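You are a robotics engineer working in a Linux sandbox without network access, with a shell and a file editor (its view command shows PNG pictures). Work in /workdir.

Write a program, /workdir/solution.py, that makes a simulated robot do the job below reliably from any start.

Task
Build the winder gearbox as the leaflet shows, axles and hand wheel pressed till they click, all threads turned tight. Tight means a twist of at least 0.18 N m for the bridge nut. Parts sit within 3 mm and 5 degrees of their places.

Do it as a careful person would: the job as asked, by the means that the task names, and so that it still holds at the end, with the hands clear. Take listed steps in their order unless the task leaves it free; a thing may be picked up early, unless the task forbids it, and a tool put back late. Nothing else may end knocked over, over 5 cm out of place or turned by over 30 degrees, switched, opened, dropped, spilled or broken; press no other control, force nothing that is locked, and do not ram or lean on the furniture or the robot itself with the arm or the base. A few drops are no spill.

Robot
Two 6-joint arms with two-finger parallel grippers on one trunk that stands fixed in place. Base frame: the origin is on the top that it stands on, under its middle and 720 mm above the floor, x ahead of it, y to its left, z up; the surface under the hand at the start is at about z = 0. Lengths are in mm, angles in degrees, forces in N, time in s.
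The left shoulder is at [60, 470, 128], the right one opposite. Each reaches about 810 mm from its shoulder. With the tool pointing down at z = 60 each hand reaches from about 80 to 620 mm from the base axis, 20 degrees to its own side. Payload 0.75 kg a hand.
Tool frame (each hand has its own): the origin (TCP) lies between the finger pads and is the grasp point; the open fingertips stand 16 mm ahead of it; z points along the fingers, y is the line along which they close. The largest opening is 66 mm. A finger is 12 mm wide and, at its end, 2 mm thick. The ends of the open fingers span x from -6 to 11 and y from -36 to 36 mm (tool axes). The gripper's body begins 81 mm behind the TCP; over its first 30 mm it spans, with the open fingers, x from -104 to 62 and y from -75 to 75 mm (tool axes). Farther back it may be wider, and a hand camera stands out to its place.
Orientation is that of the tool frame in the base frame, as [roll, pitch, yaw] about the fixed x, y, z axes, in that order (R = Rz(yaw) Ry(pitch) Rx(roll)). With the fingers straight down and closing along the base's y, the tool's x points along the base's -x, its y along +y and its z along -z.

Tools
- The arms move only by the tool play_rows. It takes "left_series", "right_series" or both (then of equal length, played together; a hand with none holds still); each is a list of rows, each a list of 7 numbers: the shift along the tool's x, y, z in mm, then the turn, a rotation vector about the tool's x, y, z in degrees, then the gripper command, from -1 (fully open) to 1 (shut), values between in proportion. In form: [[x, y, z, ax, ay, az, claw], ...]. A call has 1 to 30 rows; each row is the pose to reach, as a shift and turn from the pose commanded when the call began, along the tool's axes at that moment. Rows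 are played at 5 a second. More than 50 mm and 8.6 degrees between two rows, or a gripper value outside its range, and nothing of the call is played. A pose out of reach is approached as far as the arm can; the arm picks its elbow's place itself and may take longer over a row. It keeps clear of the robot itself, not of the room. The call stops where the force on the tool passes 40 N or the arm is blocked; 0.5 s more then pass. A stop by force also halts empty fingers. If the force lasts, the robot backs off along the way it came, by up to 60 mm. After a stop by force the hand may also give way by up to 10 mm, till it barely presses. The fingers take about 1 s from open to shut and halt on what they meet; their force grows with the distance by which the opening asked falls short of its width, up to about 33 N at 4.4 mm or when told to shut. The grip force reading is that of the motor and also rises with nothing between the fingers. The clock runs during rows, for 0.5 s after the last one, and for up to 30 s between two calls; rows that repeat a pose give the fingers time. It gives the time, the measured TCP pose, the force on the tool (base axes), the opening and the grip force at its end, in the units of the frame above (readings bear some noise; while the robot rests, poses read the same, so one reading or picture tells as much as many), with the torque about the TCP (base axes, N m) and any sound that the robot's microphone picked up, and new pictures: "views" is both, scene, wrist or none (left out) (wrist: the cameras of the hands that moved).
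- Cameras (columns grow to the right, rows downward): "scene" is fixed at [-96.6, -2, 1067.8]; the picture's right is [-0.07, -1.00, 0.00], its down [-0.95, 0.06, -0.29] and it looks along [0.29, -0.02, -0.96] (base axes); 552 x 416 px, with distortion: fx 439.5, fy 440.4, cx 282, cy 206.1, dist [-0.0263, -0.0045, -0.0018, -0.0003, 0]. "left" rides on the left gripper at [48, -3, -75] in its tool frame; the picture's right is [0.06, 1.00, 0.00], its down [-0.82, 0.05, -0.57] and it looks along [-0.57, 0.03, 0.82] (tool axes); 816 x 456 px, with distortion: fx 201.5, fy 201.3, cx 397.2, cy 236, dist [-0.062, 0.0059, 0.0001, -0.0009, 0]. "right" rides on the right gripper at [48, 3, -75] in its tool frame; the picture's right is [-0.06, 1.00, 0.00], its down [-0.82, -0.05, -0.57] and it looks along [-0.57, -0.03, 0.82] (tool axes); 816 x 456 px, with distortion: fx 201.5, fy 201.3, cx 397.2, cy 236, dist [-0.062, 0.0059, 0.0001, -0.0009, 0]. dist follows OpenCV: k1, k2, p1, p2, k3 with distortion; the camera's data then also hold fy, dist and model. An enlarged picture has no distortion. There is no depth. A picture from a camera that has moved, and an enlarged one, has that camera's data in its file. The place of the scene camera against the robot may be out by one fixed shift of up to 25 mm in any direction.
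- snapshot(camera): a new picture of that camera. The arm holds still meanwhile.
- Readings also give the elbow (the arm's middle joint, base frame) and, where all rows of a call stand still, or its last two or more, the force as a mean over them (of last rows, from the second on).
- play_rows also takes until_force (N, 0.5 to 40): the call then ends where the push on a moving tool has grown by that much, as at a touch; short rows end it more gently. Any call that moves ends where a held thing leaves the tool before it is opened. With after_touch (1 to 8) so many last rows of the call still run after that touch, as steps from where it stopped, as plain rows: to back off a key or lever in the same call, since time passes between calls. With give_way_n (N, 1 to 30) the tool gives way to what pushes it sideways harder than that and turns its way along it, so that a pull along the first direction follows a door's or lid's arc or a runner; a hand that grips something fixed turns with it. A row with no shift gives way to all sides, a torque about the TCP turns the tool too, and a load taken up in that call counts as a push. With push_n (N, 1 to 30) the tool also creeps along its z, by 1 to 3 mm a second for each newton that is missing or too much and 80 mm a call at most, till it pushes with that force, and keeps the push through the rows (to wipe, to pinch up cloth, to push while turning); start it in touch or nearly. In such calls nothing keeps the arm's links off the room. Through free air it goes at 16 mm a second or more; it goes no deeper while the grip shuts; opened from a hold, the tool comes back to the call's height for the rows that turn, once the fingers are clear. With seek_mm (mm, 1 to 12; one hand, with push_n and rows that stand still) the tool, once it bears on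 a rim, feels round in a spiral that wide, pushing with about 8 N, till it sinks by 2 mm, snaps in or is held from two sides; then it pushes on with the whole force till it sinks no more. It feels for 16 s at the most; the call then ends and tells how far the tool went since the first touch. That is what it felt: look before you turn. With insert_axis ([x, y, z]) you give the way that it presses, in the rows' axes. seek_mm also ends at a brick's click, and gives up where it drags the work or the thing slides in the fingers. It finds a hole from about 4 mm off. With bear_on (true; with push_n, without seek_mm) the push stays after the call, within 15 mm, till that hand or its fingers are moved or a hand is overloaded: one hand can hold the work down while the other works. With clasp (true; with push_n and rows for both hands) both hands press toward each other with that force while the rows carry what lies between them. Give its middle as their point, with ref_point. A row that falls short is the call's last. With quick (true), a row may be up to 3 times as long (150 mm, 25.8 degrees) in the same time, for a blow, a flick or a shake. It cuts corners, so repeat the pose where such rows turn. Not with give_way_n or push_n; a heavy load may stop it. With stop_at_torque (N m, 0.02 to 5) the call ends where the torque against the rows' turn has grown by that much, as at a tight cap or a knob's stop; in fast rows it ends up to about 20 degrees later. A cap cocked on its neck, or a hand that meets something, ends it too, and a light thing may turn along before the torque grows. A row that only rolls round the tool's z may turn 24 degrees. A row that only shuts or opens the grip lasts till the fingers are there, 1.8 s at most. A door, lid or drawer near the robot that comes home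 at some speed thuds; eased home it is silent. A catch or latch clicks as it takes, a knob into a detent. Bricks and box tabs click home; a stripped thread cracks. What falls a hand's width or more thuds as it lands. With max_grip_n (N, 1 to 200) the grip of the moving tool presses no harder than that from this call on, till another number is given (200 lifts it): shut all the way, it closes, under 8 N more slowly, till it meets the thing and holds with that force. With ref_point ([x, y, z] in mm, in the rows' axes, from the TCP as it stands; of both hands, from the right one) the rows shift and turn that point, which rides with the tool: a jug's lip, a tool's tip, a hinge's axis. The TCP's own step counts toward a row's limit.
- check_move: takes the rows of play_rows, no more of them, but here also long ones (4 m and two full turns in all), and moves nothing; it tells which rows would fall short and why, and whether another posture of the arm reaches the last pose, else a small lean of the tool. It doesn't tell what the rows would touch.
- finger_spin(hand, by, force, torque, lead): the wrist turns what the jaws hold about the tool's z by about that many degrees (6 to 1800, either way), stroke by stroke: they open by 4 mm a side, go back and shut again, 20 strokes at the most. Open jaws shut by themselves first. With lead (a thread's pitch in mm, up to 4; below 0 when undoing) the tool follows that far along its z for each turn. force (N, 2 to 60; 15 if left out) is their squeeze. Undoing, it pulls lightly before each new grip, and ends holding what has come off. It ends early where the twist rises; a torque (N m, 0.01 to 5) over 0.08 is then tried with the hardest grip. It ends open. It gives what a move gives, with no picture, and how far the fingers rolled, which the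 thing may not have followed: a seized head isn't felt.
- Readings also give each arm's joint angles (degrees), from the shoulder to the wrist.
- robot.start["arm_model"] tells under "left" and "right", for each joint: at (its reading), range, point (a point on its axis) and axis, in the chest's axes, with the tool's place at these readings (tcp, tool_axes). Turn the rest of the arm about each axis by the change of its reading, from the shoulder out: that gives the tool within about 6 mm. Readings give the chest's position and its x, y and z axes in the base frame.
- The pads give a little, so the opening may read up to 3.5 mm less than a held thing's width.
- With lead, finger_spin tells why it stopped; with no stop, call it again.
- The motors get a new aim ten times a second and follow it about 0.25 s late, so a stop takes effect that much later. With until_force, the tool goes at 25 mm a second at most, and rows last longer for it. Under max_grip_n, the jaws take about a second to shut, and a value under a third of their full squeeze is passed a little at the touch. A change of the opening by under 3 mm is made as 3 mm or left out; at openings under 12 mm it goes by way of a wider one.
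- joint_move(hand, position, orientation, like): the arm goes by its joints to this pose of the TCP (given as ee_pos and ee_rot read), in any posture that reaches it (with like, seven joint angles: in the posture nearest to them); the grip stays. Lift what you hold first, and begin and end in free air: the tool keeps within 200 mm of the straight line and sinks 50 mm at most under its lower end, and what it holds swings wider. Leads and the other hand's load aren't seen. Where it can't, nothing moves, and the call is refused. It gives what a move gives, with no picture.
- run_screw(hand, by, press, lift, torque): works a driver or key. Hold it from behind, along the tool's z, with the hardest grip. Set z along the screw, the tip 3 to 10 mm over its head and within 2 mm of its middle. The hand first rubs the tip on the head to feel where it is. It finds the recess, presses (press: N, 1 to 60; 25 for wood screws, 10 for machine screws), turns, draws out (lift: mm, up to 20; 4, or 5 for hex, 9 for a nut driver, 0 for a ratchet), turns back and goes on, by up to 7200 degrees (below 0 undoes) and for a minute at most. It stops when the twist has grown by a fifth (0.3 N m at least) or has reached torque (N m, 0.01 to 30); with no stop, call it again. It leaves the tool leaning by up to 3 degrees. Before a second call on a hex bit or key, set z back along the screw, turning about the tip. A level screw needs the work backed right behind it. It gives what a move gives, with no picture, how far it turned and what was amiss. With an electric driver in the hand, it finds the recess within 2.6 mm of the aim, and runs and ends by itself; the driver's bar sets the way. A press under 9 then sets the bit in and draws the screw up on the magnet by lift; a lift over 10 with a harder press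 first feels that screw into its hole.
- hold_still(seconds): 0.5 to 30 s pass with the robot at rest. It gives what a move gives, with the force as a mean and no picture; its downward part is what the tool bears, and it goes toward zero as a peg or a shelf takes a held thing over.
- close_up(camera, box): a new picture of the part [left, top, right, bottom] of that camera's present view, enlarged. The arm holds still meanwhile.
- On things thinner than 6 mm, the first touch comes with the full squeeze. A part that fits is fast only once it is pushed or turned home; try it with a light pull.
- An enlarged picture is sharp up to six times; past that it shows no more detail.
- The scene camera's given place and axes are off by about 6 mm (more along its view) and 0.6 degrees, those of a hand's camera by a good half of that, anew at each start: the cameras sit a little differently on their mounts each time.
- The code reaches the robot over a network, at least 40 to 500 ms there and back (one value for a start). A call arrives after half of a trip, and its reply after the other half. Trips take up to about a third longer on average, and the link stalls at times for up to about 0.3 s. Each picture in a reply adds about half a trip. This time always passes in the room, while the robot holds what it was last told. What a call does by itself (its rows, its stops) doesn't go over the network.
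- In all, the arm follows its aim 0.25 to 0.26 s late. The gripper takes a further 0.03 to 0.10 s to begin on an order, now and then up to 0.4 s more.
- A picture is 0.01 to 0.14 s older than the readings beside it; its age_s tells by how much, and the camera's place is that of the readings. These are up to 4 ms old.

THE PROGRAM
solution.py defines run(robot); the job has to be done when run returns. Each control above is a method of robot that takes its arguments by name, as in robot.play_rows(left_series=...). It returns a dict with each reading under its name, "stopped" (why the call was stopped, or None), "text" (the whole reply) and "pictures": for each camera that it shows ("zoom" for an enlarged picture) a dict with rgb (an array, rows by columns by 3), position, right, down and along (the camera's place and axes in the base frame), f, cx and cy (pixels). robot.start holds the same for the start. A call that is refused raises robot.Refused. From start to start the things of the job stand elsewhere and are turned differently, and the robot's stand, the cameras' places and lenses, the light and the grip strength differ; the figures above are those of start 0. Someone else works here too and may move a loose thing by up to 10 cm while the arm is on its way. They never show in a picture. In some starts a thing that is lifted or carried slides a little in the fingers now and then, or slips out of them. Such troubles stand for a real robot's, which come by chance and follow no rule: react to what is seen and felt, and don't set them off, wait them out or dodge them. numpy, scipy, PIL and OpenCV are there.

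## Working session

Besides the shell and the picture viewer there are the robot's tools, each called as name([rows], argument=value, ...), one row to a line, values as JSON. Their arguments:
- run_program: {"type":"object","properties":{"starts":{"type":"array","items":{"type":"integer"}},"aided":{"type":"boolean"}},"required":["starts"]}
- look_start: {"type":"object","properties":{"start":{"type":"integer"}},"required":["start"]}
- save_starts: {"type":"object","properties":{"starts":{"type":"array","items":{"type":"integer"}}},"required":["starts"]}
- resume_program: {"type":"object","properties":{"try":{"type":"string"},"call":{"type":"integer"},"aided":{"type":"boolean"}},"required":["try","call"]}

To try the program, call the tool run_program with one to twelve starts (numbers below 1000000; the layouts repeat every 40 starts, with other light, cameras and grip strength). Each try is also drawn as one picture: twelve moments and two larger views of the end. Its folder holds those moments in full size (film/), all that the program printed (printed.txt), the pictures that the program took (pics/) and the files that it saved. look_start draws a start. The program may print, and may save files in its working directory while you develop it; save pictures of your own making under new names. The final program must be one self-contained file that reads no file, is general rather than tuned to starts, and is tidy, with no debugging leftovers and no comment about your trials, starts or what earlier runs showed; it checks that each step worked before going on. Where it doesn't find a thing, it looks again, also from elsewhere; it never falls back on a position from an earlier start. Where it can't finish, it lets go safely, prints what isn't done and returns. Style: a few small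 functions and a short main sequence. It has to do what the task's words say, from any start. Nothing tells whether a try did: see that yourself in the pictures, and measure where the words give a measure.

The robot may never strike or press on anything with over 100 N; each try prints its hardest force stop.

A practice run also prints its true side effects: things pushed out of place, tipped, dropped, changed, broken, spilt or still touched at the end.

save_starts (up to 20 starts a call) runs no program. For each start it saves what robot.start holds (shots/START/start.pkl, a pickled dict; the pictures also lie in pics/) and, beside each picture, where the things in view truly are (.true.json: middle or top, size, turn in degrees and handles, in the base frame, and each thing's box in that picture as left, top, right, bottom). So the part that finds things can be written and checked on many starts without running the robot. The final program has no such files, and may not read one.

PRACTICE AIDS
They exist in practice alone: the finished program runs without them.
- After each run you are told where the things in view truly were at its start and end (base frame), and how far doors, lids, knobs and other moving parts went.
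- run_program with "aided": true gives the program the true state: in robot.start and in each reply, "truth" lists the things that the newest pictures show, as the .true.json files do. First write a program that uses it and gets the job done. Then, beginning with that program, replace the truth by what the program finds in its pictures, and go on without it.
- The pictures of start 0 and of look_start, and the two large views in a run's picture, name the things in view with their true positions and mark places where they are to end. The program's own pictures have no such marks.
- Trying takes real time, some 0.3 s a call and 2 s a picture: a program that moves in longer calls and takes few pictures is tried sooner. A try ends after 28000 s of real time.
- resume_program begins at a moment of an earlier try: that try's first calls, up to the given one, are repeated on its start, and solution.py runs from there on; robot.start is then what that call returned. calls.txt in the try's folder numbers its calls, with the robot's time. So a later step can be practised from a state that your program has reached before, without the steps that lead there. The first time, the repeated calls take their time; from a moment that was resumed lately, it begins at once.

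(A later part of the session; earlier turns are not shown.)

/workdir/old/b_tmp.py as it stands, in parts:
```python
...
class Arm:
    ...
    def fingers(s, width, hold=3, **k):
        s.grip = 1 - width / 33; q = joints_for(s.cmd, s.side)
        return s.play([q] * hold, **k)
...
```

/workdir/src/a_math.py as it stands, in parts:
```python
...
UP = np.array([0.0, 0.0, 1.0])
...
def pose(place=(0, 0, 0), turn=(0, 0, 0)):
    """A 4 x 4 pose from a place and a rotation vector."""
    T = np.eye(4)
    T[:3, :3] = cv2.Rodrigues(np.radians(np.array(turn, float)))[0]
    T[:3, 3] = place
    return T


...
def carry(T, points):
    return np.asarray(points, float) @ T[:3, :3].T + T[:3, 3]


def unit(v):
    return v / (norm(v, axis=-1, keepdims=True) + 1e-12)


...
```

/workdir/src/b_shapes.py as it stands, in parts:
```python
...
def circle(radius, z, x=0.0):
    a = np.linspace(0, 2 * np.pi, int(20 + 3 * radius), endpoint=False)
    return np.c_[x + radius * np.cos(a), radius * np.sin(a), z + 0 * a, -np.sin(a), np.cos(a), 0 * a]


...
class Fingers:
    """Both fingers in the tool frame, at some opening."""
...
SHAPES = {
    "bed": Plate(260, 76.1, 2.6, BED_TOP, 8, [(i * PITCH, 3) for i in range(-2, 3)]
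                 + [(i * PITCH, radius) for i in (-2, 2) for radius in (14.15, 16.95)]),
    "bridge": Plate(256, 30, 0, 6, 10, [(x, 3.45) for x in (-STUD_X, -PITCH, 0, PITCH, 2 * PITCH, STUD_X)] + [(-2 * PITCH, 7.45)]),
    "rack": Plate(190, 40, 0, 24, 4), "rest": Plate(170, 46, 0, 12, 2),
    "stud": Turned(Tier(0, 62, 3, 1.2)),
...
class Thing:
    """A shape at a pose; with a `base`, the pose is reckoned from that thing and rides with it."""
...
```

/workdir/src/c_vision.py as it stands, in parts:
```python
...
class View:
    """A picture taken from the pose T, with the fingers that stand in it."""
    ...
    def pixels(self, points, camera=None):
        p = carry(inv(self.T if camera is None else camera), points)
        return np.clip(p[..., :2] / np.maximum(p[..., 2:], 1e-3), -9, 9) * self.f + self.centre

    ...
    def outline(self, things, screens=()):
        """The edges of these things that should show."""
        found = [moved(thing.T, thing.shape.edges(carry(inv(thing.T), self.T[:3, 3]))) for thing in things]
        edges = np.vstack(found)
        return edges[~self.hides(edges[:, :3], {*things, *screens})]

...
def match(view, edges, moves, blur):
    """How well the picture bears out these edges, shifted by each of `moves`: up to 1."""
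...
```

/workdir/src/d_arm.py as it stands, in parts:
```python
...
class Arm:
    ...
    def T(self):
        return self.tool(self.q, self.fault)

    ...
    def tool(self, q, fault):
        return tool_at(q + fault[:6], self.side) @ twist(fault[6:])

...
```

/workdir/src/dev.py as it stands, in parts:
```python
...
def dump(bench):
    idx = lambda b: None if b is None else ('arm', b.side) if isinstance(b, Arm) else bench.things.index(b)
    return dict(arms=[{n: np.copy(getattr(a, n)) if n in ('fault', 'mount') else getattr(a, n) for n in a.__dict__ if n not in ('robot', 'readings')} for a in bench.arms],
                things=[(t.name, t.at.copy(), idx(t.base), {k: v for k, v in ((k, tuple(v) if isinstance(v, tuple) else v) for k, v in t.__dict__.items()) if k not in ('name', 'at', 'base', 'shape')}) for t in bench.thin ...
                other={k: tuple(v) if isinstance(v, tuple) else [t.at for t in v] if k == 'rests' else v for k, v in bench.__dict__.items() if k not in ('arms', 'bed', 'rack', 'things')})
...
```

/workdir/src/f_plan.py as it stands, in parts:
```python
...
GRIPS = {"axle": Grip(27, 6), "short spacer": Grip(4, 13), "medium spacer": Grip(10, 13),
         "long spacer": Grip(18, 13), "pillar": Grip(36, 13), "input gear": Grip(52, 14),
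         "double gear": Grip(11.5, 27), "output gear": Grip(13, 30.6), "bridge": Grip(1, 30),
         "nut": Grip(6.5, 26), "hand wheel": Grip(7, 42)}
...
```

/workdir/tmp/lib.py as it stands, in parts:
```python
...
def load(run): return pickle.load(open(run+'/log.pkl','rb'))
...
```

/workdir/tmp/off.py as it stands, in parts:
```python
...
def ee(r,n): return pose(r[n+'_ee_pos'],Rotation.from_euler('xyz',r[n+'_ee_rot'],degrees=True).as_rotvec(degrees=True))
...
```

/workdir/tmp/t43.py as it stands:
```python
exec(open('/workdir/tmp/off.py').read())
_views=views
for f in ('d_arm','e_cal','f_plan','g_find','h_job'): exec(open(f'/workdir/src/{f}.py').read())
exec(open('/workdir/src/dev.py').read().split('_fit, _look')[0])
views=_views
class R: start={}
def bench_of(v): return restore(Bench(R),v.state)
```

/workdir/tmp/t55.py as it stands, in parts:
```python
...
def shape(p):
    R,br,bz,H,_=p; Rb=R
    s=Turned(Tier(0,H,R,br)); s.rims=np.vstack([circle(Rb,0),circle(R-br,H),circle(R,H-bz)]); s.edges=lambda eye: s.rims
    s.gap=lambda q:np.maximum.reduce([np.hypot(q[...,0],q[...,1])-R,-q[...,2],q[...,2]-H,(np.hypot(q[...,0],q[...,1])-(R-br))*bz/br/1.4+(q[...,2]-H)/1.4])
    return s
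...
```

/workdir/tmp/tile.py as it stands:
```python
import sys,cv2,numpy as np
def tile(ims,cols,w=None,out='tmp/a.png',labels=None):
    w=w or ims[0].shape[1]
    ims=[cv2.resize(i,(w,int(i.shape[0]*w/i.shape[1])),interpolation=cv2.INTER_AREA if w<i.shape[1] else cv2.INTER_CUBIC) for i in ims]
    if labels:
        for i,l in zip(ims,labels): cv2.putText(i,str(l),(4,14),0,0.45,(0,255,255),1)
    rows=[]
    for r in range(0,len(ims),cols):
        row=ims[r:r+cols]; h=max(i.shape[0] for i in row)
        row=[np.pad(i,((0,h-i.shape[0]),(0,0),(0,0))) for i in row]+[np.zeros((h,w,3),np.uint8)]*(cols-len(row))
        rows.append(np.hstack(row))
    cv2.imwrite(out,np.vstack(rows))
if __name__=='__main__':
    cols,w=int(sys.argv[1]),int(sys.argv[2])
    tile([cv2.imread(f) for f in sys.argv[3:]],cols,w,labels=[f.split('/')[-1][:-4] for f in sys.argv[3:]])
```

```bash
cd /workdir && nproc && cat tmp/off.py tmp/t65.py && python3 tmp/t60.py 048 | cut -c1-150
```

```text
2
import sys,pickle,glob,time
for f in ('a_math','b_shapes','c_vision'): exec(open(f'/workdir/src/{f}.py').read())
sys.path.insert(0,'/workdir/tmp'); from tile import tile
np.set_printoptions(suppress=True, linewidth=200, precision=2)
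def ee(r,n): return pose(r[n+'_ee_pos'],Rotation.from_euler('xyz',r[n+'_ee_rot'],degrees=True).as_rotvec(degrees=True))
def setfault(v,fault):
    v.tool=tool_at(v.q+fault[:6],v.side); v.T=v.tool@twist(fault[6:])@MOUNT[v.side]; v.fingers=Thing('fingers',v.tool,shape=Fingers(v.width))
def zooms(run,faults=None):
    L=pickle.load(open(f'/workdir/runs/{run}/log.pkl','rb')); out=[]
    for i,(n,k,r) in enumerate(L):
        if n=='close_up' and k['camera']!='scene':
            nm=k['camera']; side=1 if nm=='left' else -1
            v=View(r['pictures']['zoom'],None,None); v.side=side; v.i=i; v.q=joints_for(ee(last,nm),side); v.width=last[nm+'_gripper_width']; v.truth=r.get('truth')
            setfault(v,faults[side] if faults else np.zeros(12)); out.append(v)
        elif 'left_ee_pos' in r: last=r
    return out
def draw(v,pts,col=(0,0,255),im=None,gamma=.7):
    if im is None: im=(255*((v.rgb[...,::-1]-8)/255)**gamma).astype(np.uint8).copy()
    for u in v.pixels(pts[:,:3]): cv2.circle(im,(int(u[0]*8),int(u[1]*8)),7,col,-1,cv2.LINE_AA,3)
    return im
TRUTH=pickle.load(open('/workdir/tmp/allt.pkl','rb'))
def views(run):
    V=pickle.load(open(f'/workdir/runs/{run}/views.pkl','rb')); F=sorted(glob.glob(f'/workdir/runs/{run}/pics/*zoom*.png'),key=lambda f:int(f.split('/')[-1].split('_')[0]))[-len(V):]; out=[]
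    for d,f in zip(V,F):
        v=View(dict(rgb=cv2.imread(f)[...,::-1],f=d['f'][0],fy=d['f'][1],cx=d['centre'][0],cy=d['centre'][1]),d['T'],Thing('fingers',d['tool'],shape=Fingers(d['width'])))
        v.__dict__.update({k:d[k] for k in ('n','who','side','q','state','truth','tool')}); v.file=f; yield v
exec(open('/workdir/tmp/t43.py').read())
import re
A=[]
for s in (1,2,4,5,6,7,8):
    run=f'048_start{s}'; L=pickle.load(open(f'/workdir/runs/{run}/log.pkl','rb')); out=open(f'/workdir/runs/{run}/out.txt').read()
    for m in re.finditer(r'\[(\d+)\] gripped',out):
        n=int(m[1]); c,k,r=L[n]; nm='left' if 'left_series' in k else 'right'
        d=untwist(inv(ee(L[n-1][2],nm))@ee(r,nm)); d2=(ee(L[n+1][2],nm)-ee(r,nm))[:3,3]@ee(r,nm)[:3,:3]
        mv=re.findall(r'move ([a-z ]+) \[.*?\((-?\d+),',out[:m.start()])[-1]
        h=re.search(r'held (\S+) (\S+) \[(.*?)\] \[(.*?)\]',out[m.end():]); 
        if not h: continue
        v=np.array(h[4].split(),float); A.append(np.r_[d[:3],v,mv[0]=='axle'])
        if norm(v)>1.4 or norm(d[[0,2]])>1.2: print(s,n,mv,'grip',d[:3].round(1),'lift',d2.round(1),'seen',v.round(1),h[1],h[2])
A=np.array(A); print(len(A),A.mean(0),A.std(0)); B=A[(A[:,6]==0)&(abs(A[:,5])<4)]; print(np.corrcoef(B[:,0],B[:,3])[0,1],np.corrcoef(B[:,2],B[:,5])[0,1],B.mean(0),B.std(0))
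start1 90 line_up axle 0.55 0.69 rot [-0.15  3.69] mv [ 5.2  -0.11 -2.39] true [ 2.4 -1.5 -1.3] 0
start1 104 line_up axle 0.65 0.65 rot [0.04 0.01] mv [-0.09 -0.14  0.01] true [-1.4 -0.2 -0.5] 4
start1 121 line_up axle 0.43 0.66 rot [-0.09 -1.2 ] mv [-3.53  0.3   0.44] true [-1.5 -0.4 -0.3] 1
start1 172 line_up axle 0.54 0.54 rot [-0.88  2.66] mv [-3.14  0.71  7.35] true [ 2.1 -0.3 -2.2] 0
start1 305 line_up axle 0.53 0.59 rot [ 0.43 -0.41] mv [ 3.11 -0.52 -9.01] true None None
start1 338 line_up axle 0.36 0.46 rot [ 0.28 -3.35] mv [-7.05  0.23 -9.13] true None None
start1 389 line_up axle 0.49 0.49 rot [0.01 0.  ] mv [-0.02 -0.03  0.04] true None None
start1 406 line_up axle 0.47 0.47 rot [-0.05 -0.02] mv [-0.03 -0.08  0.03] true None None
start1 411 set_down axle 0.45 0.45 rot [-0.    0.01] mv [ 0.   -0.01  0.01] true None None
start2 97 line_up axle 0.57 0.62 rot [ 0.   -0.15] mv [-1.72  0.18  2.83] true [-0.5 -4.2  2.4] 0
start2 121 line_up axle 0.5 0.61 rot [0.02 0.06] mv [-4.48 -0.02  2.23] true [-3.2  0.9  0.1] 0
start2 570 line_up pillar 0.83 0.83 rot [0.11 0.05] mv [-0.24 -0.15 -0.19] true [ 0.9 -0.9  1.1] 4
start2 644 line_up bridge 0.56 0.87 rot [ 0.13 -0.24] mv [-1.69 -0.27 -2.66] true [-1.   1.2 -2.9] 0
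start2 667 line_up nut 0.34 0.49 rot [-0.23 -0.61] mv [ 1.46 -0.29 -5.16] true None None
start2 842 line_up nut 0.54 0.62 rot [-0.26 -0.29] mv [-3.75  0.38  6.58] true None None
start4 110 line_up axle 0.35 0.35 rot [-0.06  0.03] mv [0.32 0.08 0.01] true None None
start4 133 line_up axle 0.51 0.52 rot [-0.33 -0.24] mv [-1.88  0.17  8.28] true [ 1.1  0.1 -1. ] 1
start4 200 line_up axle 0.49 0.53 rot [-0.15 -0.16] mv [-2.46  0.13  9.23] true [ 1.6 -0.4 -1.3] 1
start4 268 line_up axle 0.53 0.56 rot [0.02 2.99] mv [ 3.31 -0.07 -0.85] true [ 0.9 -1.1 -1.4] 1
start5 78 line_up axle 0.55 0.75 rot [-0.07  0.02] mv [-3.56  0.11  0.63] true [-2.6  1.8 -1.6] 0
start5 424 line_up double gear 0.26 0.31 rot [-0.  -3.2] mv [-0.36  0.11  0.71] true [ 0.6 -0.5  0.3] 0
start5 542 line_up output gear 0.34 0.4 rot [-0.23  2.79] mv [1.13 0.07 1.21] true [ 0.7 -0.6  1.4] 0
start6 80 line_up axle 0.49 0.49 rot [0.19 0.05] mv [-0.16 -0.07 -0.14] true None None
start6 200 line_up short spacer 0.32 0.5 rot [-0.08  0.32] mv [-3.85  0.09  5.83] true [-0.7 -0.1  0. ] 0
start6 676 line_up nut 0.37 0.5 rot [-0.1  -0.57] mv [ 3.35 -0.31 -6.46] true None None
start6 690 line_up nut 0.29 0.4 rot [0.19 3.21] mv [-4.48  0.13  6.28] true None None
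start6 705 line_up nut 0.43 0.43 rot [ 0.04 -0.01] mv [ 0.16 -0.1   0.12] true None None
start6 717 line_up nut 0.45 0.53 rot [ 0.28 14.31] mv [2.05 0.23 1.43] true None None
start7 182 line_up axle 0.47 0.58 rot [ 0.32 -0.35] mv [-2.66 -0.12 -0.87] true [-1.3  2.  -1. ] 0
start7 589 line_up double gear 0.5 0.5 rot [-0.01  0.02] mv [-0.13  0.01 -0.24] true [-0.5 -0.8 -0.4] 4
start7 728 line_up pillar 0.82 0.84 rot [-0.34 -0.25] mv [ 0.52  0.31 -3.2 ] true [ 0.4  2.1 -1.3] 0
start7 839 line_up nut 0.26 0.69 rot [ 0.05 -0.79] mv [-1.66  0.05 -0.5 ] true None None
start8 78 line_up axle 0.45 0.55 rot [-0.24  0.07] mv [-3.44  0.17  2.05] true [-0.8 -0.9  0.4] 0
start8 111 line_up axle 0.24 0.56 rot [-0.15  0.02] mv [-5.54  0.    0.31] true [-3.8 -0.7 -1.9] 1
start8 874 line_up nut 0.75 0.77 rot [ 0.08 -0.46] mv [-1.89 -0.09  2.99] true None None
pillar [0.82 0.83 0.88 0.93] 16
double gear [0.26 0.53 0.58 0.61] 16
axle [0.24 0.45 0.56 0.67] 49
long spacer [0.81 0.82 0.88 0.93] 8
input gear [0.6  0.67 0.74 0.77] 12
bridge [0.56 0.72 0.96 1.  ] 5
hand wheel [0.86 0.87 0.89 0.98] 13
nut [0.26 0.43 0.62 0.89] 41
output gear [0.34 0.54 0.68 0.74] 7
medium spacer [0.78 0.79 0.83 0.84] 5
short spacer [0.32 0.46 0.68 0.7 ] 5
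```

```bash
cd /workdir && for s in 2 6 8; do echo == $s; grep -E "turned|tight|SLIP" runs/048_start$s/out.txt | sed 's/  */ /g' | cut -c1-150; done
```

```text
== 2
[80] SLIP? the bed is not where it was 4.50
[609] SLIP? the bed is not where it was 12.30
[757] SLIP? the nut does not go on 24.60
[846] turned 154.20 [-1.62 1.14 0.33] [-0.9, 0.2, -1.0] 0.17
[851] turned 453.06 [-1.73 1.72 1.23] [3.9, -6.1, 1.8] 0.11
[856] turned 752.18 [-2.11 2.18 1.42] [-1.0, 0.8, 0.3] 0.10
[861] turned 1051.19 [-2.15 2.19 2.21] [2.0, -3.8, 1.3] 0.11
[866] turned 1350.15 [-2.56 2.66 2.9 ] [-0.1, 1.6, -0.4] 0.08
[871] turned 1649.51 [-2.46 2.51 3.49] [2.8, -4.1, 2.1] 0.11
[876] turned 1949.20 [-2.77 2.69 4.37] [1.4, -1.3, -0.4] 0.17
[883] tight 2168.44 0.40 [0.17 0.11 0.1 0.11 0.08 0.11 0.17] [-1.43 2.85 4.73]
[926] turned 154.77 [-2.09 0.08 0.41] [1.1, 0.7, 0.7] 0.16
[931] turned 454.12 [-0.23 1.01 1.81] [1.4, 1.5, 0.2] 0.10
[936] turned 753.81 [-0.76 2.07 2.08] [-0.4, 0.4, 0.6] 0.09
[941] turned 1053.21 [-1.67 2.3 2.53] [4.5, 7.7, 2.0] 0.09
[946] turned 1352.23 [-0.59 1.38 2.79] [-3.3, -4.7, 0.1] 0.15
[951] turned 1651.79 [-0.57 1.03 3.4 ] [-2.0, -3.1, 0.1] 0.14
[956] turned 1951.28 [-0.98 1.34 4.28] [-1.2, -1.0, 0.2] 0.10
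[963] tight 2174.12 0.38 [0.16 0.1 0.09 0.09 0.15 0.14 0.1 ] [0.32 1.93 4.63]
== 6
[608] turned 155.96 [-1.61 0.34 0.04] [0.9, 4.4, 0.7] 0.14
[613] turned 455.01 [-1.09 0.39 0.67] [0.2, -1.5, 0.6] 0.12
[618] turned 754.28 [-1.03 0.27 1.07] [0.2, -0.7, -0.5] 0.10
[623] turned 1053.35 [-1.15 0.3 1.77] [1.4, 3.2, 2.8] 0.12
[628] turned 1352.42 [-1.08 0.27 2.68] [0.0, 0.7, 0.4] 0.13
[633] turned 1651.92 [-1.3 0.33 3.56] [0.1, -0.5, 1.0] 0.13
[638] turned 1951.40 [-0.56 0.12 4.29] [1.2, -0.8, 1.9] 0.13
[646] tight 2171.24 0.47 [0.14 0.12 0.1 0.12 0.13 0.13 0.13] [-0.46 0.58 4.77]
[727] turned 152.59 [-1.82 -3.06 -1.66] [-0.5, -0.8, -3.7] 0.10
[732] turned 452.00 [-0.43 -3.32 -2.84] [-2.9, 2.4, 2.9] 0.12
[737] SLIP? stopped in row 6 (left hand): the held thing left the tool; the commanded pose is now the measured one 0.00
== 8
[691] turned 149.45 [-1.16 1.18 0.3 ] [-1.7, 2.4, -1.9] 0.08
[696] turned 448.53 [-1.42 1.63 0.91] [-1.7, 1.4, 0.0] 0.13
[701] turned 748.11 [-1.09 1.24 1.31] [2.4, -2.1, 1.0] 0.12
[706] turned 1047.24 [-1.03 1.51 1.8 ] [-1.7, 0.4, -0.4] 0.13
[711] turned 1347.16 [-1.42 1.77 2.5 ] [1.5, -3.0, 0.8] 0.09
[716] turned 1646.69 [-1.34 1.82 3.11] [2.2, -3.8, 0.6] 0.06
[721] turned 1946.08 [-1.17 1.69 3.6 ] [0.3, 1.1, -0.8] 0.09
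[728] tight 2164.51 0.40 [0.08 0.13 0.12 0.13 0.09 0.06 0.09] [-0.58 1.26 3.99]
[857] SLIP? the nut does not go on 24.60
[882] turned 152.65 [-0.96 0.37 0.3 ] [1.0, 1.8, -0.1] 0.17
[887] turned 451.47 [-1.06 0.65 0.68] [0.9, 1.9, 0.4] 0.15
[892] turned 750.32 [-1.62 0.71 1.25] [0.0, -0.5, -0.4] 0.12
[897] turned 1049.35 [-1.44 0.48 2.07] [2.4, 2.3, 1.6] 0.18
[902] turned 1348.13 [-1.73 0.63 2.65] [-1.9, -4.2, -0.2] 0.17
[907] turned 1647.29 [-1.74 0.86 3.35] [-2.9, -4.3, 0.3] 0.12
[912] turned 1946.23 [-0.87 0.22 4. ] [1.3, 1.9, 0.9] 0.15
[917] SLIP? stopped in row 24 (right hand): the held thing left the tool; the commanded pose is now the measured one 0.00
```

```bash
cd /workdir && python3 tmp/tile.py 2 800 runs/048_start4/m133_held.jpg runs/048_start4/m110_held.jpg runs/048_start2/m842_held.jpg runs/048_start2/m667_held.jpg runs/048_start6/m200_held.jpg runs/048_start6/m717_held.jpg
```

```text
(no output)
```

View /workdir/tmp/a.png

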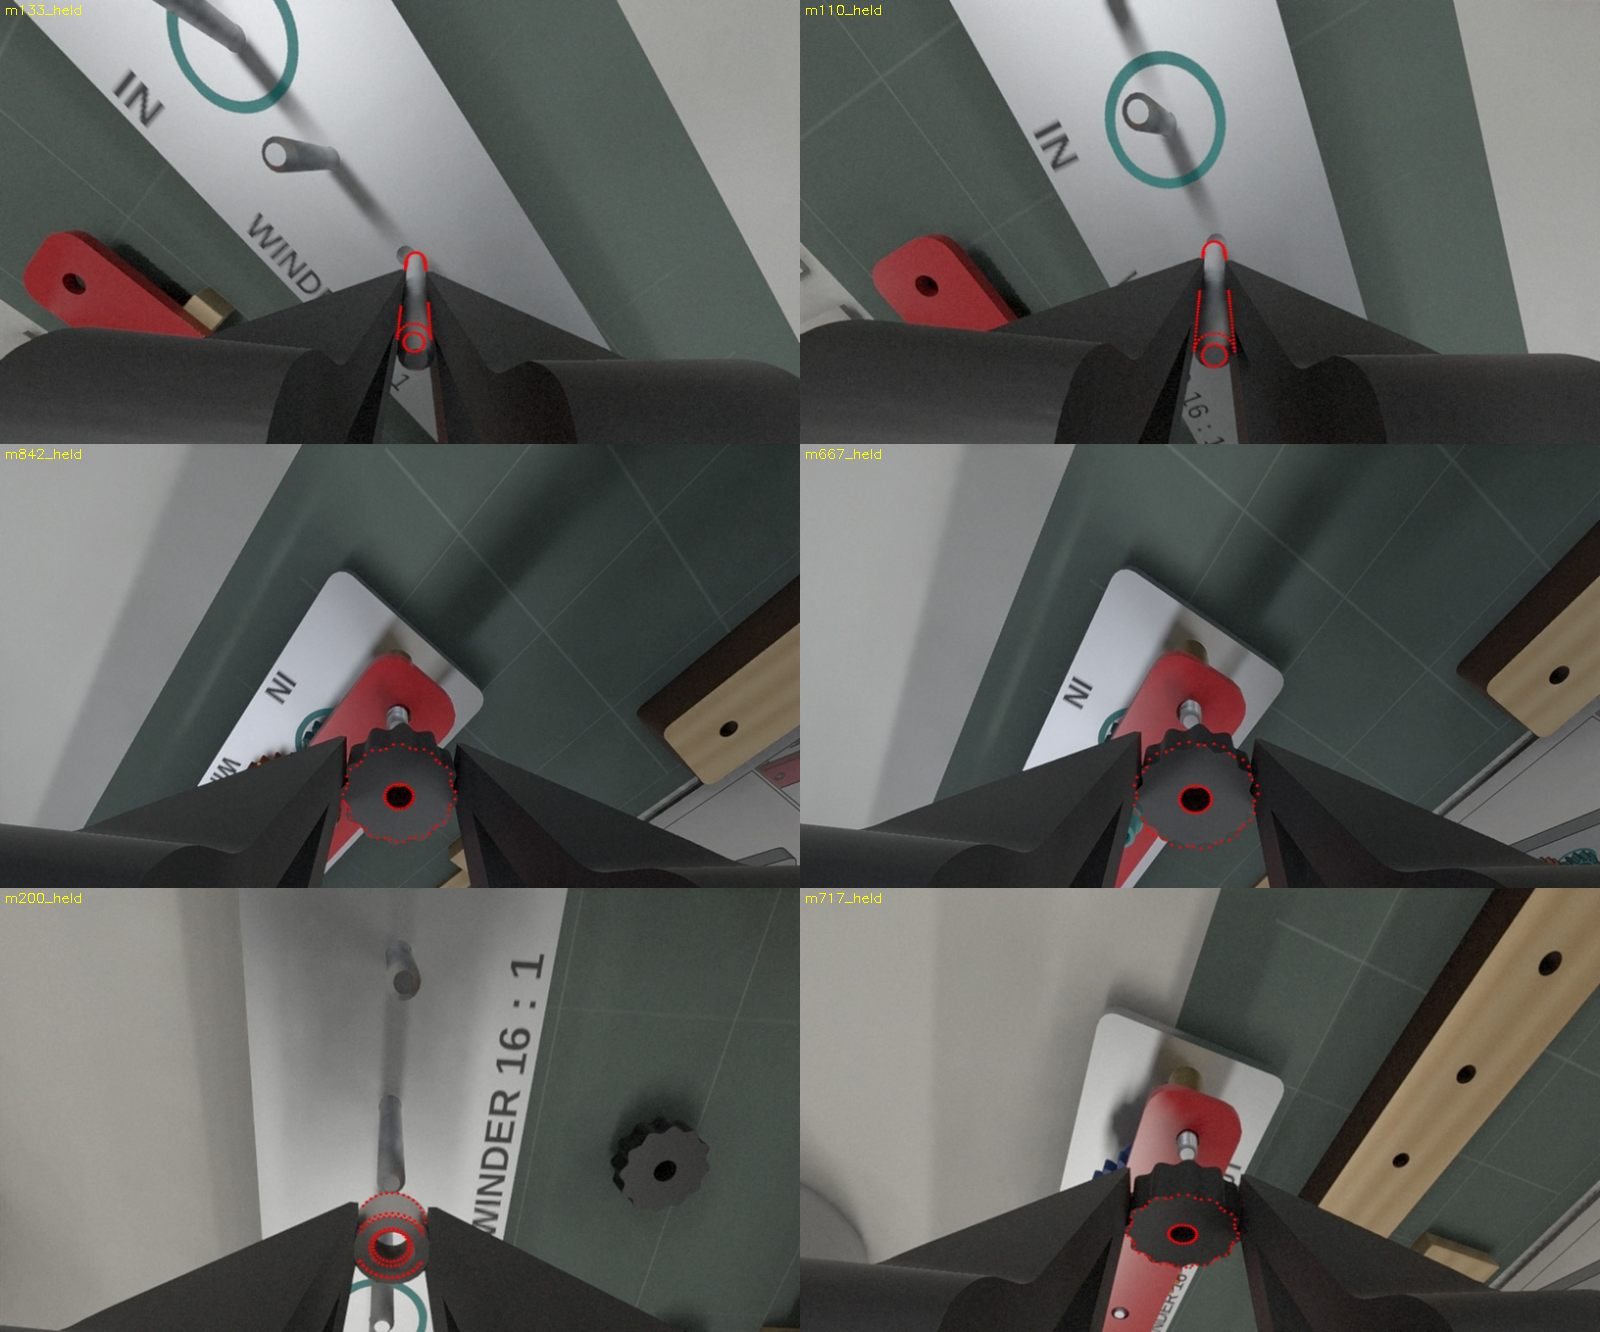

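```bash
cd /workdir && cp -r src old/src_v7 && cat > tmp/t70.py <<'EOF'
# collect first looks at held parts, with the grip creep taken out
exec(open('/workdir/tmp/t43.py').read())
import re
D=[]
for s in (1,2,4,5,6,7,8):
    run=f'048_start{s}'; L=pickle.load(open(f'/workdir/runs/{run}/log.pkl','rb')); out=open(f'/workdir/runs/{run}/out.txt').read()
    grips=[int(m[1]) for m in re.finditer(r'\[(\d+)\] gripped',out)]; used=set()
    for v in views(run):
        if v.who not in('line_up','set_down'): continue
        n=max(g for g in grips if g<v.n)
        if n in used: continue
        used.add(n); c,k,r=L[n]; nm='left' if 'left_series' in k else 'right'
        d=inv(ee(L[n-1][2],nm))@ee(r,nm); b=bench_of(v); part=[t for t in b.things if t.base in b.arms][0]
        at=inv(d)@part.at; at[1,3]-=carry(at,UP*GRIPS[part.name].height)[1]
        TN={'axle':'gear axle','nut':'bridge nut','bridge':'gearbox bridge'}
        tr=[t for t in v.truth or [] if t['name']==TN.get(part.name,part.name)]; tb=[t for t in v.truth or [] if t['name']=='gearbox bed']; err=None
        if tr and tb:
            c=carry(v.tool@at,UP*part.shape.height/2)-carry(b.bed.T,UP*39)
            t=min(tr,key=lambda t:norm(np.array(t['centre'])-tb[0]['centre']-c)); e=np.array(t['centre'])-tb[0]['centre']-c
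            if norm(e)<30: err=e@v.tool[:3,:3]
        D.append(dict(run=run,n=v.n,name=part.name,at=at,old=part.at,T=v.T,tool=v.tool,rgb=(v.rgb-8).astype(np.uint8),f=v.f,centre=v.centre,width=v.fingers.shape.width,err=err,lean=part.lean))
pickle.dump(D,open('/workdir/tmp/heldset.pkl','wb')); print(len(D))
EOF
python3 tmp/t70.py
cat > tmp/t71.py <<'EOF'
exec(open('/workdir/tmp/t43.py').read())
D=pickle.load(open('/workdir/tmp/heldset.pkl','rb'))
def view_of(d): return View(dict(rgb=d['rgb'],f=d['f'][0],fy=d['f'][1],cx=d['centre'][0],cy=d['centre'][1]),d['T'],Thing('fingers',d['tool'],shape=Fingers(d['width'])))
class FA:
    def __init__(s,T): s.T=T
def mark(*a,**k): pass
EOF
cat > tmp/t72.py <<'EOF'
exec(open('/workdir/tmp/t71.py').read())
# score as a function of the shift along the sight line (best over the shift across it)
for d in D:
    if d['name'] not in sys.argv[1].split(','): continue
    v=view_of(d); T=d['tool']@d['at']; sh=SHAPES[d['name']]
    sight=unit(T[:3,3]+UP*sh.height/2*(d['name']!='axle')-v.T[:3,3]); across=np.cross(d['tool'][:3,1],sight); row=[]
    for s in range(-8,9,2):
        T1=pose(sight*s)@T; e=v.outline([Thing(d['name'],T1)])
        mv=np.array([across*a+d['tool'][:3,1]*y for a in np.arange(-6,6.1,.25) for y in (-.3,0,.3)]); sc=match(v,e,mv,0.4); row.append((sc.max(),mv[sc.argmax()]@across))
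    print(d['run'][9:],d['n'],d['name'][:6],d['lean'],' '.join('%2d'%(100*r[0]) for r in row),'| across0 %.1f'%row[4][1],'best s',2*np.argmax([r[0] for r in row])-8, None if d['err'] is None else (np.array([sight,across])@d['tool'][:3,:3]@d['err']).round(1))
EOF
python3 tmp/t72.py axle,nut,"short spacer"
```

```text
122
1 90 axle 0 56 59 64 64 61 57 54 51 51 | across0 -0.7 best s -4 [-2.1  1.9]
1 146 axle 0 44 42 47 49 45 39 34 30 30 | across0 0.5 best s -2 [-1.3 -1.1]
1 172 axle 16 49 49 45 57 54 54 53 47 47 | across0 -0.7 best s -2 [-2.7  1.5]
1 232 axle 16 47 49 47 56 51 46 47 44 45 | across0 -0.7 best s -2 [-2.1  0.2]
1 274 axle 8 46 42 49 56 56 61 62 55 45 | across0 -0.5 best s 4 [-1.6  2. ]
1 305 axle 0 58 55 55 52 49 49 50 45 46 | across0 -0.7 best s -8 None
2 80 axle 24 47 49 56 54 57 61 56 55 55 | across0 0.5 best s 2 None
2 121 axle 24 37 40 44 49 50 54 57 54 52 | across0 -3.0 best s 4 [ 2.2 -2.5]
2 152 axle -8 39 39 37 39 45 42 39 40 47 | across0 0.0 best s 8 None
2 175 axle -8 46 50 47 42 48 55 51 48 47 | across0 0.5 best s 2 [1.1 0.5]
2 197 axle 0 53 53 56 59 59 60 53 47 47 | across0 0.2 best s 2 [ 0.  -0.3]
2 218 short  0 31 40 45 52 58 56 54 54 52 | across0 0.0 best s 0 [ 1.2 -0. ]
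2 667 nut 0 53 53 48 44 41 36 35 35 37 | across0 0.0 best s -8 None
2 899 nut 0 54 61 67 71 75 72 65 54 47 | across0 0.5 best s 0 None
2 916 nut 0 48 53 61 73 80 80 76 69 62 | across0 0.2 best s 2 None
4 82 axle 24 40 42 46 55 61 58 51 53 55 | across0 -0.5 best s 0 [-2.7  1.9]
4 110 axle -8 41 40 39 45 45 41 39 37 42 | across0 3.7 best s 0 None
4 133 axle -8 49 49 48 46 48 43 46 51 49 | across0 0.5 best s 6 [-1.   0.4]
4 200 axle -8 46 45 47 47 50 54 54 53 49 | across0 3.0 best s 4 [-1.7  0.9]
4 268 axle 0 58 55 54 53 52 48 45 46 49 | across0 2.5 best s -8 [-1.   0.4]
5 78 axle 24 46 50 57 60 64 71 65 63 56 | across0 -2.0 best s 2 [-0.4 -2.7]
5 178 axle -8 53 46 48 51 52 56 56 54 53 | across0 3.7 best s 2 None
5 205 axle -8 49 44 46 48 55 59 58 55 54 | across0 3.2 best s 2 [-1.   0.4]
5 230 axle -8 56 49 51 52 57 54 48 43 50 | across0 -0.0 best s 0 [0.3 0.9]
5 252 axle 0 60 59 57 57 62 60 52 49 47 | across0 0.0 best s 0 [-1.4  0.6]
5 271 short  0 37 45 52 55 55 54 51 47 41 | across0 0.0 best s -2 [ 1.  -0.6]
5 864 nut 0 51 60 67 75 76 74 68 60 45 | across0 0.2 best s 0 None
5 932 nut 0 61 69 75 76 78 75 72 64 53 | across0 0.5 best s 0 None
5 949 nut 0 50 52 55 63 71 73 73 68 62 | across0 -0.2 best s 2 None
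6 80 axle 0 43 41 40 44 47 41 38 33 29 | across0 0.2 best s 0 None
6 99 axle 0 53 53 56 52 51 50 52 49 47 | across0 -0.2 best s -4 [-0.5 -0.4]
6 124 axle 0 56 52 52 51 50 54 49 51 50 | across0 0.0 best s -8 [-0.2  0. ]
6 153 axle 0 44 45 46 49 53 51 42 41 44 | across0 -0.0 best s 0 [-0.3  0.9]
6 179 axle 0 48 46 48 51 53 50 44 44 44 | across0 -0.0 best s 0 [-0.8  1.1]
6 200 short  0 30 40 49 53 55 53 53 52 49 | across0 -0.2 best s 0 [1.2 0.4]
6 604 nut 0 51 55 62 69 70 68 65 60 52 | across0 0.5 best s 0 None
6 663 nut 0 53 63 73 77 81 83 82 76 68 | across0 0.0 best s 2 None
7 90 axle 8 44 46 50 57 58 53 43 39 45 | across0 -0.2 best s 0 None
7 109 axle 0 48 49 49 50 50 48 45 41 39 | across0 0.0 best s 0 None
7 132 axle 8 44 44 48 59 63 59 47 41 43 | across0 0.5 best s 0 [-0.5  1. ]
7 158 axle 0 46 46 51 52 52 50 45 42 39 | across0 0.0 best s -2 [-2.1  1.4]
7 182 axle 24 54 58 55 58 59 57 50 47 47 | across0 -2.0 best s 0 [-0.2 -1.5]
7 230 axle 16 50 56 54 60 62 60 53 48 47 | across0 -0.2 best s 0 [-0.9  0.4]
7 258 axle 8 46 46 44 49 59 55 49 44 45 | across0 -0.0 best s 0 [-0.4  0.3]
7 285 short  0 51 56 60 62 60 56 55 54 52 | across0 0.2 best s -2 [0.8 1.1]
7 839 nut 0 50 59 61 67 69 71 69 59 49 | across0 0.7 best s 2 None
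7 908 nut 0 56 57 63 70 75 76 74 69 58 | across0 0.5 best s 2 None
8 78 axle 24 40 45 48 51 51 50 54 51 50 | across0 -3.5 best s 4 [ 1.  -1.2]
8 111 axle 24 41 40 45 47 52 53 51 48 49 | across0 -0.7 best s 2 [ 0.4 -1. ]
8 138 axle 0 54 53 58 59 56 55 51 48 51 | across0 -0.0 best s -2 None
8 162 axle 0 51 52 56 59 57 60 55 47 52 | across0 0.2 best s 2 [0.4 0. ]
8 186 axle 0 48 50 53 58 57 57 53 46 49 | across0 -0.2 best s -2 [ 0.6 -0.4]
8 209 short  0 34 41 48 53 60 59 57 55 53 | across0 0.5 best s 0 [1.3 0.6]
8 685 nut 0 48 53 58 65 67 65 61 55 49 | across0 -0.0 best s 0 None
8 744 nut 0 55 60 64 73 75 73 68 57 44 | across0 0.2 best s 0 None
8 761 nut 0 49 53 62 72 76 76 74 70 63 | across0 0.2 best s 2 None
```

```bash
cd /workdir && cat > tmp/t73.py <<'EOF'
exec(open('/workdir/tmp/t71.py').read())
for d in D:
    if d['name'] not in sys.argv[1].split(','): continue
    v=view_of(d); T=d['tool']@d['at']; sh=SHAPES[d['name']]
    sight=unit(T[:3,3]+UP*sh.height/2*(d['name']!='axle')-v.T[:3,3]); across=np.cross(d['tool'][:3,1],sight); row=[]
    e=v.outline([Thing(d['name'],T)])
    for a in np.arange(-5,5.1,.5):
        mv=np.array([across*a+d['tool'][:3,1]*y+sight*s for s in (-1,0,1) for y in (-.3,0,.3)]); sc=match(v,e,mv,0.4); row.append(sc.max())
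    print('%s %3d %3d'%(d['run'][9:],d['n'],d['lean']),len(e),' '.join('%2d'%(100*r)+('|' if i in(9,10) else '') for i,r in enumerate(row)), None if d['err'] is None else (np.array([across])@d['tool'][:3,:3]@d['err']).round(1))
EOF
python3 tmp/t73.py axle
cat > tmp/t74.py <<'EOF'
exec(open('/workdir/tmp/t71.py').read())
F=[]
for k in sys.argv[1:]:
    s,n=k.split(':'); d=[d for d in D if d['run'].endswith('t'+s) and d['n']==int(n)][0]; v=view_of(d); T=d['tool']@d['at']
    e=v.outline([Thing(d['name'],T)]); uv=v.pixels(e[:,:3]); c=(uv.min(0)+uv.max(0))/2; h=int(np.ptp(uv,axis=0).max()/2+25)
    im=(255*((v.rgb[...,::-1]-8)/255)**.5).astype(np.uint8); im=cv2.getRectSubPix(im,(2*h,2*h),tuple(map(float,c))); k=400/(2*h); im=cv2.resize(im,(400,400),interpolation=cv2.INTER_CUBIC)
    for u in (uv-c+h)*k: cv2.circle(im,(int(u[0]),int(u[1])),1,(0,0,255),-1)
    f=f'/workdir/tmp/h{s}_{n}.png'; cv2.imwrite(f,im); F.append(f)
os.system('python3 tmp/tile.py 4 400 '+' '.join(F))
EOF
python3 tmp/t74.py 4:110 4:200 5:178 5:205 4:268 2:121 8:78 5:78
```

```text
1  90   0 110 25 31 36 44 45 45 40 55 59 62| 57| 45 42 43 44 44 40 42 45 45 42 [1.9]
1 146   0 106 19 18 19 21 22 24 21 21 26 35| 43| 46 46 33 24 24 25 26 22 17 20 [-1.1]
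1 172  16 119 36 35 32 35 32 31 32 49 53 56| 54| 48 45 42 41 40 36 34 30 24 21 [1.5]
1 232  16 117 32 31 29 32 32 31 31 42 48 52| 54| 47 38 40 39 40 37 36 37 36 36 [0.2]
1 274   8 115 20 22 25 32 31 32 33 43 54 56| 57| 55 58 53 47 33 30 28 27 28 28 [2.]
1 305   0 113 30 33 36 41 45 48 43 49 47 49| 45| 47 47 48 47 44 36 36 40 41 39 None
2  80  24 118 43 45 48 48 49 50 48 51 54 54| 60| 57 52 41 42 40 37 29 27 20 17 None
2 121  24 119 35 39 44 48 51 50 49 44 44 44| 45| 44 41 39 36 29 26 23 21 20 19 [-2.5]
2 152  -8 115 37 33 34 32 29 25 25 28 34 43| 45| 39 34 33 33 32 28 23 20 18 16 None
2 175  -8 107 34 38 43 45 42 38 37 38 37 36| 48| 49 42 34 35 41 40 45 39 30 23 [0.5]
2 197   0 114 28 29 30 31 31 34 37 43 50 61| 59| 59 56 43 33 33 37 40 45 45 43 [-0.3]
4  82  24 116 36 39 37 34 36 47 49 53 62 61| 56| 42 36 33 32 30 28 26 28 24 20 [1.9]
4 110  -8 101 37 39 39 39 36 34 30 24 21 31| 35| 33 25 18 21 33 36 44 44 32 23 None
4 133  -8 101 40 42 41 41 39 31 28 23 26 36| 42| 48 41 36 38 37 33 33 32 30 25 [0.4]
4 200  -8 97 37 44 46 45 37 33 24 27 29 36| 43| 43 42 34 38 47 50 46 37 29 25 [0.9]
4 268   0 108 30 32 32 33 35 38 38 35 40 48| 48| 46 44 39 45 52 51 43 37 36 36 [0.4]
5  78  24 121 50 51 59 61 63 64 64 61 55 50| 48| 48 40 27 24 21 20 22 20 18 17 [-2.7]
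5 178  -8 106 29 34 35 36 33 32 32 26 24 35| 48| 52 47 35 27 30 37 52 51 50 49 None
5 205  -8 107 37 36 38 35 34 32 29 29 32 44| 52| 54 45 35 35 49 56 55 47 42 37 [0.4]
5 230  -8 106 35 39 42 40 36 34 28 26 37 48| 57| 54 40 28 25 23 33 36 37 35 34 [0.9]
5 252   0 115 36 35 36 37 37 37 38 38 50 62| 62| 56 47 43 47 46 46 44 38 40 40 [0.6]
6  80   0 108 15 14 14 17 21 24 24 20 29 41| 47| 45 38 36 26 20 20 23 24 25 26 None
6  99   0 114 35 34 32 38 43 45 46 39 47 52| 50| 49 48 39 46 46 44 42 43 42 41 [-0.4]
6 124   0 112 18 24 27 29 28 31 34 34 39 50| 50| 50 45 42 42 45 49 49 47 46 40 [0.]
6 153   0 116 33 33 30 25 29 30 31 32 34 49| 53| 50 48 33 29 27 29 30 29 30 36 [0.9]
6 179   0 113 17 23 22 20 21 22 26 30 38 53| 53| 51 49 36 31 33 34 32 33 37 41 [1.1]
7  90   8 114 28 27 28 25 29 29 30 38 53 57| 60| 49 41 41 33 36 34 29 27 27 28 None
7 109   0 113 22 22 22 22 26 28 29 33 42 47| 50| 49 48 34 23 23 28 34 32 30 30 None
7 132   8 114 26 28 28 27 25 24 24 26 28 51| 62| 63 58 46 39 36 26 26 24 23 22 [1.]
7 158   0 114 25 23 26 28 29 30 32 38 47 51| 52| 49 36 30 32 31 29 27 25 23 19 [1.4]
7 182  24 119 47 45 48 53 57 59 59 54 46 40| 40| 38 34 33 32 28 28 26 26 25 23 [-1.5]
7 230  16 121 36 37 38 40 40 36 35 44 56 60| 62| 60 53 49 43 36 38 37 37 35 31 [0.4]
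7 258   8 116 28 28 28 29 28 32 31 31 44 56| 59| 53 41 37 34 29 30 29 26 22 20 [0.3]
8  78  24 119 50 51 52 51 50 48 49 46 44 42| 34| 33 32 30 23 23 21 20 17 17 18 [-1.2]
8 111  24 114 35 38 39 37 41 44 48 52 53 49| 42| 40 38 33 27 26 16 15 13 16 14 [-1.]
8 138   0 115 34 37 38 39 40 39 41 40 49 57| 56| 55 51 41 35 38 39 45 47 48 44 None
8 162   0 115 32 34 34 35 36 37 39 43 49 58| 56| 58 52 39 35 36 37 38 41 42 39 [0.]
8 186   0 116 33 34 35 35 35 38 40 48 56 54| 58| 53 40 33 36 35 34 36 37 40 38 [-0.4]
```

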